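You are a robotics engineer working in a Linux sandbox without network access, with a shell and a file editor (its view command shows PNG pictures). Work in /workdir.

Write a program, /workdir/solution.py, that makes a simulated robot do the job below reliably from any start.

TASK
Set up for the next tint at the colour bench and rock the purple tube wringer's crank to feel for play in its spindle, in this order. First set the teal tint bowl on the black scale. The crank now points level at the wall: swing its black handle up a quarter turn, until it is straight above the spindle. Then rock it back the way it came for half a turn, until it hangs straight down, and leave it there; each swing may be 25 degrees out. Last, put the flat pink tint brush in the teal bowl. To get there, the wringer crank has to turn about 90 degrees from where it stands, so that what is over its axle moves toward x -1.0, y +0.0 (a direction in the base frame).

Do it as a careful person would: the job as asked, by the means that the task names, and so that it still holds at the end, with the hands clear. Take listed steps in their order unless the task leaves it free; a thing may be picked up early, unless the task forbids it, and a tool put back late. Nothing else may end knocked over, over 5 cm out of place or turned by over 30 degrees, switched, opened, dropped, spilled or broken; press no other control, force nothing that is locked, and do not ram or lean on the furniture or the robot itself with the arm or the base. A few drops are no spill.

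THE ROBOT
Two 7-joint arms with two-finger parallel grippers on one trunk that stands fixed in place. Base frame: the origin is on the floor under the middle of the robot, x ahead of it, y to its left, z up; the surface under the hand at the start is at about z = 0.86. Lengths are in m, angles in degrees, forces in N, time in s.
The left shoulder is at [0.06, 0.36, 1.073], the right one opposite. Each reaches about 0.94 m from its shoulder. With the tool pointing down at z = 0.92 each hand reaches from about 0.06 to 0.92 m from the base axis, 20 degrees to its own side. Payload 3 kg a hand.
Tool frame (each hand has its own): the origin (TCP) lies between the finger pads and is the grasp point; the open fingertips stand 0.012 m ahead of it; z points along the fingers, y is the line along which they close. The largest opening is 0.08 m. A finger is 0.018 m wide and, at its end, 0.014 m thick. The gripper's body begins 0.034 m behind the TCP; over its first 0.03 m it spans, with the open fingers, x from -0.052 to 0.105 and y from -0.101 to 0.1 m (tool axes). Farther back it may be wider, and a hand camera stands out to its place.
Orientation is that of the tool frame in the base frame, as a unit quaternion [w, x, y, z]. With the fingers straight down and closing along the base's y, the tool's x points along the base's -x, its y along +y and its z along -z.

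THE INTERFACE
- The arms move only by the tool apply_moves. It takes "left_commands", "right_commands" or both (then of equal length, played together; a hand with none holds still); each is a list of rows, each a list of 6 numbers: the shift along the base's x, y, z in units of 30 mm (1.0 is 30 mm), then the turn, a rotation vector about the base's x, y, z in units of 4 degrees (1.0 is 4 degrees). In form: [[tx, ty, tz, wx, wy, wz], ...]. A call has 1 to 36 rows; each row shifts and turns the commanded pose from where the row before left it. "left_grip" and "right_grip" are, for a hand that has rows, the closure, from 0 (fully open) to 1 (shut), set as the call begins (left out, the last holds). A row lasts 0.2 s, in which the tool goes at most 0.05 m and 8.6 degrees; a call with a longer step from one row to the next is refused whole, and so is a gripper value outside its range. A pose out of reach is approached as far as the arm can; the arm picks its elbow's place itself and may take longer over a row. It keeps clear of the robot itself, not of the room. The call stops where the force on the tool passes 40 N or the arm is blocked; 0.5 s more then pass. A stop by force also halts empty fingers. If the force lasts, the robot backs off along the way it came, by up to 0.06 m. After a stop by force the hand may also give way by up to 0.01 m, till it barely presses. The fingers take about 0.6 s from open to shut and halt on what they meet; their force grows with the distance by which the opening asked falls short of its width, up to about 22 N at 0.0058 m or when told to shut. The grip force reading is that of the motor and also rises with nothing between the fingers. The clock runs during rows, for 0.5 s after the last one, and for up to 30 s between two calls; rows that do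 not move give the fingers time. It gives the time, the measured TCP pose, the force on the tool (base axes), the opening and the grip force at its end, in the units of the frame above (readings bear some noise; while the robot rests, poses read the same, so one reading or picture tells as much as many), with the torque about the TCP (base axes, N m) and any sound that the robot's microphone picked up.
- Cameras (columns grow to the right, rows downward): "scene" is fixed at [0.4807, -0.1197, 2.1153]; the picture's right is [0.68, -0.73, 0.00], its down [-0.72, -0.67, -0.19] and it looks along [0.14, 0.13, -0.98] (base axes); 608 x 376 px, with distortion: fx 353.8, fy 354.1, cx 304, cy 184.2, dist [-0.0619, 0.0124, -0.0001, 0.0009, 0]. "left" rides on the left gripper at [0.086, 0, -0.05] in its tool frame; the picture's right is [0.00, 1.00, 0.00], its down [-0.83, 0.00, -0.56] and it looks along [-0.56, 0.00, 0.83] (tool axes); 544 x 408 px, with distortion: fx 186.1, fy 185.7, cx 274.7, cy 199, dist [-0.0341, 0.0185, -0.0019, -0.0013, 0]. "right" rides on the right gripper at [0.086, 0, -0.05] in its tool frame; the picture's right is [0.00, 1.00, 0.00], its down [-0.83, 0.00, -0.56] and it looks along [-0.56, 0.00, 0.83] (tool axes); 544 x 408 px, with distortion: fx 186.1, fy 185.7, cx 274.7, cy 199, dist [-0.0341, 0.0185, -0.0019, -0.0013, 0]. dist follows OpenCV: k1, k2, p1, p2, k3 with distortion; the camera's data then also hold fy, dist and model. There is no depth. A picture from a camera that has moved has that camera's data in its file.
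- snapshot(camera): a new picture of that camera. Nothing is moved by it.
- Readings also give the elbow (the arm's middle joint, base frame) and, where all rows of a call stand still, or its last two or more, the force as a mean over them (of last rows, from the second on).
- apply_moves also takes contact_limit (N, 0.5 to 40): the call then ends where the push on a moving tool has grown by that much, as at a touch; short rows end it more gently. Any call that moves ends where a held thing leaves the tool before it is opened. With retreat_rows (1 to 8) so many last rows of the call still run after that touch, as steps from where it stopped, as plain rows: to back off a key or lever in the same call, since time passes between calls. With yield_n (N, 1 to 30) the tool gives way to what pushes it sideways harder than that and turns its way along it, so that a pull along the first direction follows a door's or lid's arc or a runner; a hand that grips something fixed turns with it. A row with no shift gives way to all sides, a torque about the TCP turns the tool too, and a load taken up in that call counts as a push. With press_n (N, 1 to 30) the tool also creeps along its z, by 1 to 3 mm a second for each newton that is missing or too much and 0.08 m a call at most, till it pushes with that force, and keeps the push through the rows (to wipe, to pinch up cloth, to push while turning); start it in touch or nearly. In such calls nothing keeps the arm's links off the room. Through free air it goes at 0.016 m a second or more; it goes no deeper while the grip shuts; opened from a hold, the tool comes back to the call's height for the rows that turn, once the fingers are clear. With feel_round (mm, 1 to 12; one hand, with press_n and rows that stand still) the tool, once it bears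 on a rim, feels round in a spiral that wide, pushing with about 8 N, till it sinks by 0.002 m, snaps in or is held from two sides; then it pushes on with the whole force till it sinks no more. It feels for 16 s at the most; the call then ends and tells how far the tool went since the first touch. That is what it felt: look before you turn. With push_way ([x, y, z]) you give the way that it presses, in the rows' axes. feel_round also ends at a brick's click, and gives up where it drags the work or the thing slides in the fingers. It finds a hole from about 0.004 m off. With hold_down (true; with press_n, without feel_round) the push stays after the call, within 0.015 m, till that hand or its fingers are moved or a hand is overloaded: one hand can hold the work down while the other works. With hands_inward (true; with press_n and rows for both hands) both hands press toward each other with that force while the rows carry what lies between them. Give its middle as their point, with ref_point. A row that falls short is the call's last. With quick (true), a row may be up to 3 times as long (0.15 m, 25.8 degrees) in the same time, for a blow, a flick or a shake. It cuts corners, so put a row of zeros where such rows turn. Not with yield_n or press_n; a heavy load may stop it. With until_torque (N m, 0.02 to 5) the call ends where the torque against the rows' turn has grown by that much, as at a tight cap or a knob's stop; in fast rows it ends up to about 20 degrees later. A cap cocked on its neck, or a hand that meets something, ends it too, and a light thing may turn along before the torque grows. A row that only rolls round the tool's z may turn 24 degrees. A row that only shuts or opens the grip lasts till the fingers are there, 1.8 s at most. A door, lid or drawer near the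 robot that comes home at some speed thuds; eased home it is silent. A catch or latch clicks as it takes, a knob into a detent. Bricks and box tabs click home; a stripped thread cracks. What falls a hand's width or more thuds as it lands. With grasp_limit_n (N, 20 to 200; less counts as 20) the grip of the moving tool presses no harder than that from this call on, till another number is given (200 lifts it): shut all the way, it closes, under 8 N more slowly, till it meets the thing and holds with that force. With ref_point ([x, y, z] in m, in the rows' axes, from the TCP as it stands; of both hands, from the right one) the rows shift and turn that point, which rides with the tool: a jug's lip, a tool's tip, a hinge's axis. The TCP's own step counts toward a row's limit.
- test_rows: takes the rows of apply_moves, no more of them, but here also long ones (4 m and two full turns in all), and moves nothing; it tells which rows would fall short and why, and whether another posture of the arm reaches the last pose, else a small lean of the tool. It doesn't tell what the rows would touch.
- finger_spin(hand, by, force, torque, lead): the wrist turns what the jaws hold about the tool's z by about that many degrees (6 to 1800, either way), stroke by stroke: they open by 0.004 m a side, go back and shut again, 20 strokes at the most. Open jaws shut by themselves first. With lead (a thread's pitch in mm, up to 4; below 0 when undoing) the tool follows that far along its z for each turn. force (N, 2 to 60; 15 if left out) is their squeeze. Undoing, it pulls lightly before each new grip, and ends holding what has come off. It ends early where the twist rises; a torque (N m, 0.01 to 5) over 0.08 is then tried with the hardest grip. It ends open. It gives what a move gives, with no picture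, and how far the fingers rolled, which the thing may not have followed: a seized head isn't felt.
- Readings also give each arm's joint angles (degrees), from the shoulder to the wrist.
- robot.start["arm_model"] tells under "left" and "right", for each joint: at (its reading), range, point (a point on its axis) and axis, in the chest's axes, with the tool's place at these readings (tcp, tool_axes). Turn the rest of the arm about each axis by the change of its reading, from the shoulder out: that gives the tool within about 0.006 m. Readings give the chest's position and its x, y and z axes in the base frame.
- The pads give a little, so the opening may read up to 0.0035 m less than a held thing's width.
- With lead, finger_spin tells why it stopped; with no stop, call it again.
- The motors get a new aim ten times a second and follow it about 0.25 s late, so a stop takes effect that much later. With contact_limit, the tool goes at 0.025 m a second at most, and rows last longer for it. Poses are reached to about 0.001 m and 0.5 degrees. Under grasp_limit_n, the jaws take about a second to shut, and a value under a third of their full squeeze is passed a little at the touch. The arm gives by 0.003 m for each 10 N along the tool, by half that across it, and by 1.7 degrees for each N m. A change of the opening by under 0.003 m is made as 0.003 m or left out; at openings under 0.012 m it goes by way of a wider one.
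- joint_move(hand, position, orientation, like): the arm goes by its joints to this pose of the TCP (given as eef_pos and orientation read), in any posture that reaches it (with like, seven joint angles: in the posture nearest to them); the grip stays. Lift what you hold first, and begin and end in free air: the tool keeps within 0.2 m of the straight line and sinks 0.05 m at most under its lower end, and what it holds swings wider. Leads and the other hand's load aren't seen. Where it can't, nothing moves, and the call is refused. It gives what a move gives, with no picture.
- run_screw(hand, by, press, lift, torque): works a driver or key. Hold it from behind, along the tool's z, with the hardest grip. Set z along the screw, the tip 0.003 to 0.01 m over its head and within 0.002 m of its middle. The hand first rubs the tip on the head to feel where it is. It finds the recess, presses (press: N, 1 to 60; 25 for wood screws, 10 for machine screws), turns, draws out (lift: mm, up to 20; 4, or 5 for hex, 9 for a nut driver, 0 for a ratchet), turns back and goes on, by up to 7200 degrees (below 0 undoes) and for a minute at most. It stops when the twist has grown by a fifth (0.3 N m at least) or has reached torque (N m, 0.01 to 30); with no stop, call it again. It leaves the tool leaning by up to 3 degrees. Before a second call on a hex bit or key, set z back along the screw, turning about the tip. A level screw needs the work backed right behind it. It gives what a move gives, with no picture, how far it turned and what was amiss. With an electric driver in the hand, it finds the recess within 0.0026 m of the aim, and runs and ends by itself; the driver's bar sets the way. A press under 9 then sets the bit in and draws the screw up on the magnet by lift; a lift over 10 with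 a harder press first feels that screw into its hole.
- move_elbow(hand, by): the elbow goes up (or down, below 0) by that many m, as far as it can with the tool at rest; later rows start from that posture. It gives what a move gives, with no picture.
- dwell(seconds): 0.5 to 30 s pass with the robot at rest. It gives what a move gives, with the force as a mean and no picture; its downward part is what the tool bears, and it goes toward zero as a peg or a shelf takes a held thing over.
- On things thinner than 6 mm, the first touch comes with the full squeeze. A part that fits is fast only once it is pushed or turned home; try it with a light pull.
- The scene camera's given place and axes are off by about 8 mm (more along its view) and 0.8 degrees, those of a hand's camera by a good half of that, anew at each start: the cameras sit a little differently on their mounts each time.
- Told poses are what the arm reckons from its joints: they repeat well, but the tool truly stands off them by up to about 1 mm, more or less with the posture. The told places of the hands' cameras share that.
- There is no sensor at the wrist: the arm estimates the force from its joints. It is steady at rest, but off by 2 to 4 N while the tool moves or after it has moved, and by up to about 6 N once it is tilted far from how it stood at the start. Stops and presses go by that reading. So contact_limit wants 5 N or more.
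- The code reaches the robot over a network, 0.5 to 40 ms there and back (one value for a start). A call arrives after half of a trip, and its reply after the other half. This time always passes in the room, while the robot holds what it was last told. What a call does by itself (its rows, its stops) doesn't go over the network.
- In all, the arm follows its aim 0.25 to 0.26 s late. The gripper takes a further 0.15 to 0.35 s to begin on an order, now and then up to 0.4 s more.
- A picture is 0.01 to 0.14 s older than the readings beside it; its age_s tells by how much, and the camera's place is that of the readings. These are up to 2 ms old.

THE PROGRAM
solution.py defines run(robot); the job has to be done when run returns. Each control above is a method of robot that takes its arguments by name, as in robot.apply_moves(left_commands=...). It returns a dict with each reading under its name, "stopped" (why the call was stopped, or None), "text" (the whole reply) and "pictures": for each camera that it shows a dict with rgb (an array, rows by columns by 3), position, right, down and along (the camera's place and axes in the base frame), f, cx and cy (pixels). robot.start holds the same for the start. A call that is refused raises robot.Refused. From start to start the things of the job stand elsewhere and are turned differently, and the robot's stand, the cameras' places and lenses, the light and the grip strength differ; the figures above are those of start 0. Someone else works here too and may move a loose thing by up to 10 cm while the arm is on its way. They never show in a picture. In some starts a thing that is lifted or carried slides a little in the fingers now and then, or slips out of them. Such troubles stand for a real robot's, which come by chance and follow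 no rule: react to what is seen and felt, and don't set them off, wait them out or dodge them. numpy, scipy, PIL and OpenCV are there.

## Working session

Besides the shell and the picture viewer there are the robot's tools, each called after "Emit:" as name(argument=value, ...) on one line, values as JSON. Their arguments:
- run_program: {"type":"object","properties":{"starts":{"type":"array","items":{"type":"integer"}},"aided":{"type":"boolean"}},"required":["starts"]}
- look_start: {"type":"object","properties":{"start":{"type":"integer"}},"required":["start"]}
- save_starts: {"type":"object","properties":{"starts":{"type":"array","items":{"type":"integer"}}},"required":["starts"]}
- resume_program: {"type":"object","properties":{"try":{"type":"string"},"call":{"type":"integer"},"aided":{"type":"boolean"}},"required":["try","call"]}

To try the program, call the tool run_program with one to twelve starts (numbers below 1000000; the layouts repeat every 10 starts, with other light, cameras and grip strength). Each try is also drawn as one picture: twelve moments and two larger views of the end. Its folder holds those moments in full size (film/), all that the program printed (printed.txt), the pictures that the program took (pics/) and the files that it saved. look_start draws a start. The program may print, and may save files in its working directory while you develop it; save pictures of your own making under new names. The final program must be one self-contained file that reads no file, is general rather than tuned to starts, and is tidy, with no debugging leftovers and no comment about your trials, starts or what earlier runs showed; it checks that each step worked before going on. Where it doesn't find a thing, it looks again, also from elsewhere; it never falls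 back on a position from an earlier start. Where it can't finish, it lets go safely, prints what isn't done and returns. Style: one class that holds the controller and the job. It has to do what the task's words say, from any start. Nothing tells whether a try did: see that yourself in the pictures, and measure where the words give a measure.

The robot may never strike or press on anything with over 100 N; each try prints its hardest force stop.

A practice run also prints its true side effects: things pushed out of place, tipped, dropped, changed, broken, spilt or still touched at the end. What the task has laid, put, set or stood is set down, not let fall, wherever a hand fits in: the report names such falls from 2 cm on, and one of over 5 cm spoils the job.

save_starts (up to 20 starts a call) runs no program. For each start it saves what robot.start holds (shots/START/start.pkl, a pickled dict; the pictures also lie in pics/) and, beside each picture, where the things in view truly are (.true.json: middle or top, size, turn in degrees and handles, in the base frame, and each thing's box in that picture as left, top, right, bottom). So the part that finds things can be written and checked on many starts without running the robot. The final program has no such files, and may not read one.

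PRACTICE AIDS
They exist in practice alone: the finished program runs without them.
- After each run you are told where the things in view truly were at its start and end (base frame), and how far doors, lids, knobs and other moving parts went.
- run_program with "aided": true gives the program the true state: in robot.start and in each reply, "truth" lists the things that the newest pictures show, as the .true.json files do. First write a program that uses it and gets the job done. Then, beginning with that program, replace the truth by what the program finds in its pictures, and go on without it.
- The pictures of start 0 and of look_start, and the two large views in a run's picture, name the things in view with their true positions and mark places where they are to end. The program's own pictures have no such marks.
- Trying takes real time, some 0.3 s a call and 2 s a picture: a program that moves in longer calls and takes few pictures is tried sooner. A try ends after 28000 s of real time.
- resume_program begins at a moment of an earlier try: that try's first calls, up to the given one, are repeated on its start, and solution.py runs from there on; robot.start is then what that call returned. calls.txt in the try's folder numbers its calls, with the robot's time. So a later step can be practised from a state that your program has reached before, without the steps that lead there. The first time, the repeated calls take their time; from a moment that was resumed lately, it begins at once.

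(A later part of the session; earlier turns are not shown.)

View /tmp/v.png

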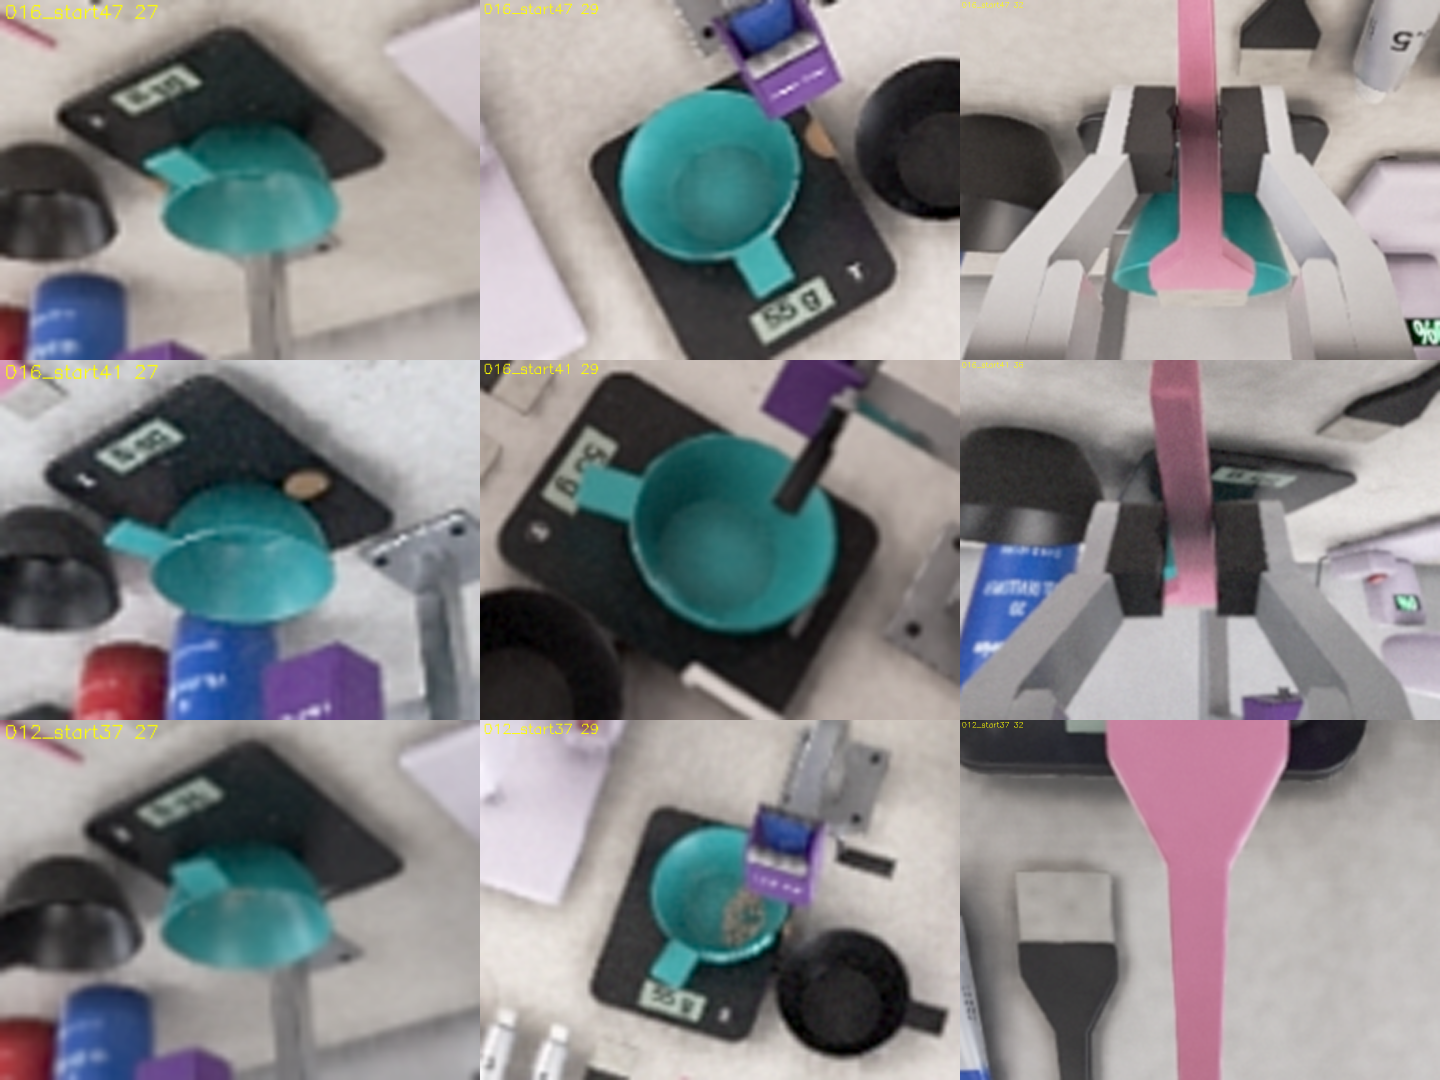

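```bash
cd /workdir && md5sum solution.py dev/good_22of22.py && python3 -m py_compile solution.py && echo compiled && wc -l solution.py && grep -nE "open\(|imread|imwrite|pickle|truth|\.save\(|np\.load" solution.py; grep -nE "^class |^def " solution.py; grep -nE "#" solution.py | head -60; ls runs
```

```text
aa4891f3848991a28d86a68026872fde  solution.py
aa4891f3848991a28d86a68026872fde  dev/good_22of22.py
compiled
1058 solution.py
89:class TintBench:
1057:def run(robot):
29:# Stand-offs over a thing and back from the crank's handle, and the lift off the bench.
31:# Ways to carry: (detour toward the robot, least heights at the three keys on the way, cost).
35:# The bowl heads from its tab to its middle, the brush from its tail to its bristles, the scale
36:# from its display to its pan, and the wringer from its head to its post.
52:# Boxes round the wringer and the fittings of its bench, in the wringer's frame.
63:# Hue range, least saturation and least chroma, after balancing a picture on its grey parts.
67:# How far a camera may be shifted (m) and turned (rad) on its mount.
70:# Further places to look from, for the left hand: (y, heading, pitch).
73:# The map of the bench, and the heights in it: (height probed, height assumed for what is there).
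78:# The hand in the tool frame; balls are (x, y, z, radius) round its body, camera and wrist.
102:    # ------------------------------------------------------------------ geometry
164:    # ------------------------------------------------------------------ moving
231:    # ------------------------------------------------------------------ rating ways
362:    # ------------------------------------------------------------------ planning ways
526:    # ------------------------------------------------------------------ seeing
817:    # ------------------------------------------------------------------ the job
002_start1
003_start0
004_start0
005_start0
006_start1
006_start4
007_start0
007_start1
008_start2
008_start3
008_start4
008_start5
008_start6
008_start7
008_start8
008_start9
009_start10
009_start13
009_start16
010_start10
010_start13
010_start16
011_start20
011_start21
011_start22
011_start23
011_start24
011_start25
011_start26
011_start27
011_start28
011_start29
012_start30
012_start31
012_start32
012_start33
012_start34
012_start35
012_start36
012_start37
012_start38
012_start39
013_start35
013_start37
014_start100
014_start101
014_start102
014_start103
014_start104
014_start105
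014_start106
014_start107
014_start108
014_start109
015_start10876
015_start11987
015_start12098
015_start13109
015_start14212
015_start15327
015_start4210
015_start5321
015_start6432
015_start7543
015_start8654
015_start9765
016_start41
016_start47
```

```bash
cd /workdir && sed -n 1,80p solution.py && echo ...... && tail -n 230 solution.py
```

```text
"""Colour bench: teal bowl onto the scale, rock the wringer's crank, pink brush into the bowl.

A pose is (x, y, z, heading, pitch, side, last), in m and degrees.
  Tool:   the fingers point down, are spun about their own axis by `last`, leaned sideways,
          leaned forward and turned to the heading.
  Thing:  the origin lies on its underside (for the wringer: on its spindle); `last` is the
          crank's angle, from level at the wall upward.
Things are found by fitting their outlines to the pictures. Each way is chosen among many by
its clearance and by the strain on the arm.
"""
import contextlib
import itertools

import cv2
import numpy as np
from scipy import ndimage
from scipy.spatial.transform import Rotation

HANDS = ("left", "right")
CAMERAS = (*HANDS, "scene")
THINGS = ("wringer", "scale", "bowl", "brush")
SIDE = {"left": 1.0, "right": -1.0}
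FULL_OPEN = 0.08
OPENING = {"bowl": 0.062, "brush": 0.036, "handle": 0.046}
GRIPPED = {"bowl": (0.0008, 0.036), "brush": (0.006, 0.018), "handle": (0.011, 0.024)}
ATTEMPTS = 7
SECOND_TRY, BLOCKED = 8.0, 100.0

# Stand-offs over a thing and back from the crank's handle, and the lift off the bench.
ABOVE, HOVER, FAR, NEAR, LIFT = 0.12, 0.05, 0.15, 0.06, 0.038
# Ways to carry: (detour toward the robot, least heights at the three keys on the way, cost).
CARRIES = ((0, (LIFT, LIFT, LIFT), 0), (0.07, (LIFT, LIFT, LIFT), 0), (0.14, (LIFT, LIFT, LIFT), 0),
           (0, (LIFT, LIFT, 0.09), 0.5), (0, (0.09, 0.09, 0.09), 1.2))

# The bowl heads from its tab to its middle, the brush from its tail to its bristles, the scale
# from its display to its pan, and the wringer from its head to its post.
BENCH_Z, BENCH_FRONT = 0.86, -0.35
RIM_R, RIM_Z, FOOT_R = 0.066, 0.0555, 0.04
BOWL_WALL = ((FOOT_R, 0.0), (0.056, 0.026), (RIM_R, RIM_Z))
TAB_R, TAB_END, TAB_HALF, TAB_Z = 0.085, 0.1015, 0.015, 0.052
BRUSH_TIP, BRUSH_Z, BRUSH_SLOPE, BRUSH_INSIDE = 0.105, 0.006, 23.0, 0.112
BRUSH_HEAD = ((0.0735, 0.021), (0.059, 0.021), (0.033, 0.007))
BRUSH_HANDLE = ((0.05, 0.0085), (-0.04, 0.0054), (-0.105, 0.003))
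SCALE_Z, SCALE_FRONT, SCALE_BACK, SCALE_HALF, WELL_CENTRED = 0.018, -0.127, 0.089, 0.0845, 0.033
SPINDLE_Z, CRANK_R, HANDLE_R, HANDLE_SPAN = 0.248, 0.048, 0.0083, (-0.059, -0.012)
HEAD_BOXES = (((-0.0407, 0.0034, -0.086), (0.0, 0.0077, 0.011)),
              ((-0.0407, 0.0551, -0.086), (0.0, 0.0594, 0.011)),
              ((-0.0407, 0.0034, -0.086), (0.0, 0.0594, -0.021)))
NOZZLE = (-0.019, 0.032, -0.095)
CRANK_UP, CRANK_DOWN = 93.0, -89.0

# Boxes round the wringer and the fittings of its bench, in the wringer's frame.
FITTINGS = {
    "head": ((-0.043, 0.0, -0.096), (0.008, 0.063, 0.04)),
    "post": ((0.1, 0.0, -0.25), (0.16, 0.06, 0.055)),
    "bracket": ((0.0, 0.015, -0.06), (0.11, 0.045, -0.02)),
    "spouts": ((0.0, -1.5, -0.022), (0.4, -0.18, 0.012)),
    "bottles": ((0.08, -1.5, -0.25), (0.4, -0.14, 0.012)),
    "mixer": ((-0.09, 0.24, -0.25), (0.4, 1.0, 0.07)),
    "shelf": ((0.2, -1.5, 0.22), (0.6, 1.5, 1.0)),
    "wall": ((0.3, -1.5, -0.25), (0.6, 1.5, 1.0))}

# Hue range, least saturation and least chroma, after balancing a picture on its grey parts.
COLOURS = {"bowl": (165, 198, 0.3, 0.11), "brush": (312, 358, 0.2, 0.18), "wringer": (246, 295, 0.33, 0.07)}
DARK = 0.33
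COVERED_BY = {"scale": ("bowl",), "bowl": ("brush", "wringer"), "brush": ("wringer",)}
# How far a camera may be shifted (m) and turned (rad) on its mount.
MOUNT_ERROR = {"left": (0.005, 0.008), "right": (0.005, 0.008), "scene": (0.008, 0.012)}
GOOD_MATCH, SURE_MATCH = 0.6, 0.93
# Further places to look from, for the left hand: (y, heading, pitch).
LOOKOUTS = ((0.12, 0, 10), (0.3, -20, 35), (0.0, -35, 10))

# The map of the bench, and the heights in it: (height probed, height assumed for what is there).
MAP_LOW, MAP_CELL, MAP_SHAPE = (0.15, -0.7), 0.004, (240, 350)
FLAT_THINGS, LOW_THINGS, TALL_THINGS = 0.008, 0.02, 0.058
MAP_LEVELS = ((0.003, FLAT_THINGS), (0.014, LOW_THINGS), (0.045, TALL_THINGS))

# The hand in the tool frame; balls are (x, y, z, radius) round its body, camera and wrist.
FINGER_AHEAD, FINGER_HALF, FOREARM_R, STRAIGHT_ELBOW = 0.012, 0.009, 0.085, 30.0
PAD_LOW, PAD_HIGH = (-0.0094, 0.0008, -0.0041), (0.0076, 0.0102, 0.0115)
......
            self.move(hand, [self.rest_pose(hand)])
            if self.locate(name, views):
                return
        raise RuntimeError(f"the {name} is not to be seen")

    def survey(self):
        views = [self.view(camera, picture) for camera, picture in self.robot.start["pictures"].items()]
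        for hand in HANDS:
            self.move(hand, [self.rest_pose(hand)])
        views += self.overview()
        pad_views = [self.find_pads([view for view in views if view["camera"] == hand]) for hand in HANDS]
        for name in THINGS:
            self.find(name, views)
        self.calibrate(views, [view for view in pad_views if view])
        self.map_clutter([view for view in views if view["camera"] in HANDS])

    def bowl_on_scale(self, within):
        bowl = self.things["bowl"]
        offset = self.local(self.things["scale"], bowl[:3])[:2]
        return np.abs(offset).max() < within and np.abs(bowl[4:6]).max() < 10

    def brush_in_bowl(self):
        x, y, z = self.local(self.things["bowl"], self.placed(self.things["brush"], (0.08, 0, 0)))
        return np.hypot(x, y) < 0.045 and 0 < z < RIM_Z - 0.01

    def approach(self, name, hand, hold):
        """Comes down over a thing, following it until it lies still: the hold to use, or None."""
        def over(height):
            return self.shifted(self.gripping(self.graspable(name, hand, hold), hold), (0, 0, height))

        planned = self.things[name]
        for _ in range(6):
            if not self.move(hand, [over(ABOVE)]):
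                return None
            high = self.look(hand)
            if not self.locate(name, [high]):
                return None
            if self.apart(planned, self.things[name]) > 0.025:
                print(f"The {name} lies elsewhere now")
                planned, plan = self.things[name], self.plan_pick(name, [hand])
                if not plan:
                    return None
                hold = plan[2]
                continue
            if not self.move(hand, [over(HOVER)], 0.5):
                return None
            low = self.look(hand)
            again, _ = self.fit([name], self.things[name], (0.02, 0.02, 0, 1, 0, 0, 0), [low])
            if self.apart(again, self.things[name]) < 0.01 and self.match(name, again, [low]) > GOOD_MATCH:
                self.things[name] = self.fit_resting(name, again, [high, low])
                return hold
        return None

    def take(self, name, hand, hold):
        """Grips a thing and lifts it: the hold, or None where it is not in the hand."""
        self.working = (hand, name)
        self.set_width(hand, OPENING[name])
        hold = self.approach(name, hand, hold)
        if not hold:
            return None
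        grasp = self.gripping(self.graspable(name, hand, hold), hold)
        self.move(hand, [self.shifted(grasp, (0, 0, 0.03)), grasp], 0.2, contact_limit=8)
        if np.linalg.norm(self.at[hand][:3] - grasp[:3]) > 0.004:
            return None
        self.set_width(hand, 0)
        if self.holding(hand, name):
            self.way_back = [self.at[hand]]
            self.move(hand, [self.shifted(self.at[hand], (0, 0, LIFT))], 0.25)
        return hold if self.holding(hand, name) else None

    def measured_hold(self, name, hand, hold, views):
        """The hold as the cameras see it, in case the thing has slid or tipped in the fingers."""
        def changed(numbers):
            return np.add(hold, (*np.multiply(numbers, (0.005, 0.003, 10)), 0, 0))

        def score(numbers):
            return self.match(name, self.gripped(hand, changed(numbers)), views) - 0.02 * np.abs(numbers).sum()

        first = max((np.array([0, 0, tip]) for tip in np.arange(-1, 3.1, 0.5)), key=score)
        sights = [(name, view, self.outline(view, name, self.gripped(hand, changed(first)))) for view in views]
        numbers = first + self.settle(
            sights, 3, lambda numbers: {name: self.parts(name, self.gripped(hand, changed(first + numbers)))})[0]
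        shift = self.apart(self.gripped(hand, changed(numbers)), self.gripped(hand, hold))
        if shift < 0.008 or score(numbers) < max(0.5, score(np.zeros(3)) - 0.05):
            return hold
        print(f"The {name} has slid in the fingers")
        return tuple(changed(numbers))

    def carry(self, hand, keys, pace):
        """Moves a held thing through the keys, noting them for the way back."""
        self.way_back.extend([self.at[hand], *keys[:-1]])
        return self.move(hand, keys, pace)

    def bring(self, name, hand, hold):
        """Carries a held thing to its place and sets it down, looking at each stage; stops where it is amiss."""
        target = "scale" if name == "bowl" else "bowl"
        keys = self.plan_carry(name, hand, hold)
        if keys is None or not self.carry(hand, keys[:4], 0.6):
            return
        planned, carried = self.things[target], self.gripped(hand, hold)
        for stage in range(len(keys) - 4):
            views = self.overview()
            hold = self.measured_hold(name, hand, hold, views)
            self.locate(target, views)
            if np.linalg.norm(self.things[target][:3] - planned[:3]) > 0.025:
                print(f"The {target} stands elsewhere now")
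                return
            self.things[target] = np.r_[self.things[target][:2], planned[2:]]
            ending, _ = min(self.endings(name), key=lambda option: self.apart(option[0][0], carried))
            ending[:, 3] = self.wrapped(ending[:, 3], carried[3])
            poses = self.gripping(ending[stage:stage + 2], hold)
            if stage + 2 == len(ending):
                self.move(hand, poses, 0.12, contact_limit=6)
            elif not self.carry(hand, poses, 0.35):
                return
        self.things[name], self.way_back = ending[-1] - self.pose((0, 0, 0), hold[4]), []

    def let_go(self, hand, name):
        """Opens the hand and withdraws it; what it still carries goes back to where it was taken."""
        if self.way_back and self.holding(hand, name):
            first, *rest = self.way_back
            if rest:
                self.move(hand, rest[::-1], 0.5)
            self.move(hand, [first], 0.15, contact_limit=6)
        self.way_back = []
        self.set_width(hand, OPENING[name])
        self.withdraw(hand, name)

    def put(self, name):
        """Puts the bowl on the scale or the brush in the bowl, until the pictures show it there."""
        for attempt in range(ATTEMPTS + 1):
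            views = self.overview()
            for thing in ("scale", "bowl", "brush")[:2 + (name == "brush")]:
                self.find(thing, views)
            if name == "brush" and not self.bowl_on_scale(SCALE_HALF - FOOT_R):
                print("The bowl has left the scale's pan")
                self.put("bowl")
                continue
            if self.brush_in_bowl() if name == "brush" else self.bowl_on_scale(WELL_CENTRED):
                return
            plan = attempt < ATTEMPTS and self.plan_pick(name, HANDS)
            if not plan:
                break
            hand, _, hold = plan
            hold = self.take(name, hand, hold)
            if hold:
                self.bring(name, hand, hold)
            self.let_go(hand, name)
        raise RuntimeError(f"the {name} could not be brought to its place")

    def watch_crank(self, hand, hold, backs):
        """Looks at the crank from these distances back from its handle; tells whether it was seen."""
        views = []
        for back in backs:
            if not self.move(hand, [self.crank_pose(self.things["wringer"][6], hold, back)], 0.6):
                return False
            views.append(self.look(hand))
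            seen = self.locate_crank(views)
        return seen

    def take_handle(self, hand, hold):
        self.working = (hand, "handle")
        self.set_width(hand, OPENING["handle"])
        if not self.watch_crank(hand, hold, (FAR, NEAR)):
            return False
        angle = self.things["wringer"][6]
        self.move(hand, [self.crank_pose(angle, hold, back) for back in (0.04, 0)], 0.2, contact_limit=8)
        if np.linalg.norm(self.at[hand][:3] - self.crank_pose(angle, hold)[:3]) > 0.004:
            return False
        self.set_width(hand, 0)
        return self.holding(hand, "handle")

    def swing(self, hand, hold, goal):
        """Leads the held handle round to an angle, making up once for the arm's give; tells whether it came there."""
        def angle(place):
            x, _, z = self.local(wringer, place)
            return np.degrees(np.arctan2(z, x))

        wringer, aim = self.things["wringer"], goal
        for _ in range(2):
            arc = np.linspace(angle(self.at[hand][:3]), aim, int(abs(goal - wringer[6]) / 4) + 2)
            free = self.move(hand, [self.crank_pose(step, hold) for step in arc[1:]], 0.3, loaded=True)
            wringer[6] = angle(self.tool(hand)[0])
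            if not free or abs(goal - wringer[6]) < 3:
                break
            aim += goal - wringer[6]
        return self.holding(hand, "handle") and abs(goal - wringer[6]) < 10

    def rock_crank(self):
        """Swings the handle up, then back until it hangs down, and checks that in the pictures."""
        goals = [CRANK_UP, CRANK_DOWN]
        for _ in range(ATTEMPTS):
            plan = self.plan_crank(goals)
            if not plan:
                break
            hand, _, hold = plan
            seen = False
            if self.take_handle(hand, hold):
                while goals and self.swing(hand, hold, goals[0]):
                    goals.pop(0)
                self.set_width(hand, OPENING["handle"])
                seen = self.watch_crank(hand, hold, (NEAR, FAR))
            else:
                self.set_width(hand, OPENING["handle"])
                self.move(hand, [self.crank_pose(self.things["wringer"][6], hold, FAR)], 0.5)
            self.withdraw(hand, "handle")
            if seen and not goals and abs(self.things["wringer"][6] + 90) < 15:
                return
            goals = goals or [CRANK_DOWN]
        raise RuntimeError("the crank could not be swung")

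    def do_job(self):
        steps = [("set the teal bowl on the scale", lambda: self.put("bowl")),
                 ("rock the wringer's crank", self.rock_crank),
                 ("put the pink brush in the bowl", lambda: self.put("brush"))]
        troubles = (RuntimeError, ValueError, self.robot.Refused)
        try:
            self.survey()
            while steps:
                steps[0][1]()
                print("Done:", steps.pop(0)[0])
        except troubles as trouble:
            print(f"Stopped, as {trouble}. Not done: " + "; ".join(words for words, _ in steps))
            if self.working:
                with contextlib.suppress(*troubles):
                    self.let_go(*self.working)


def run(robot):
    TintBench(robot).do_job()
```

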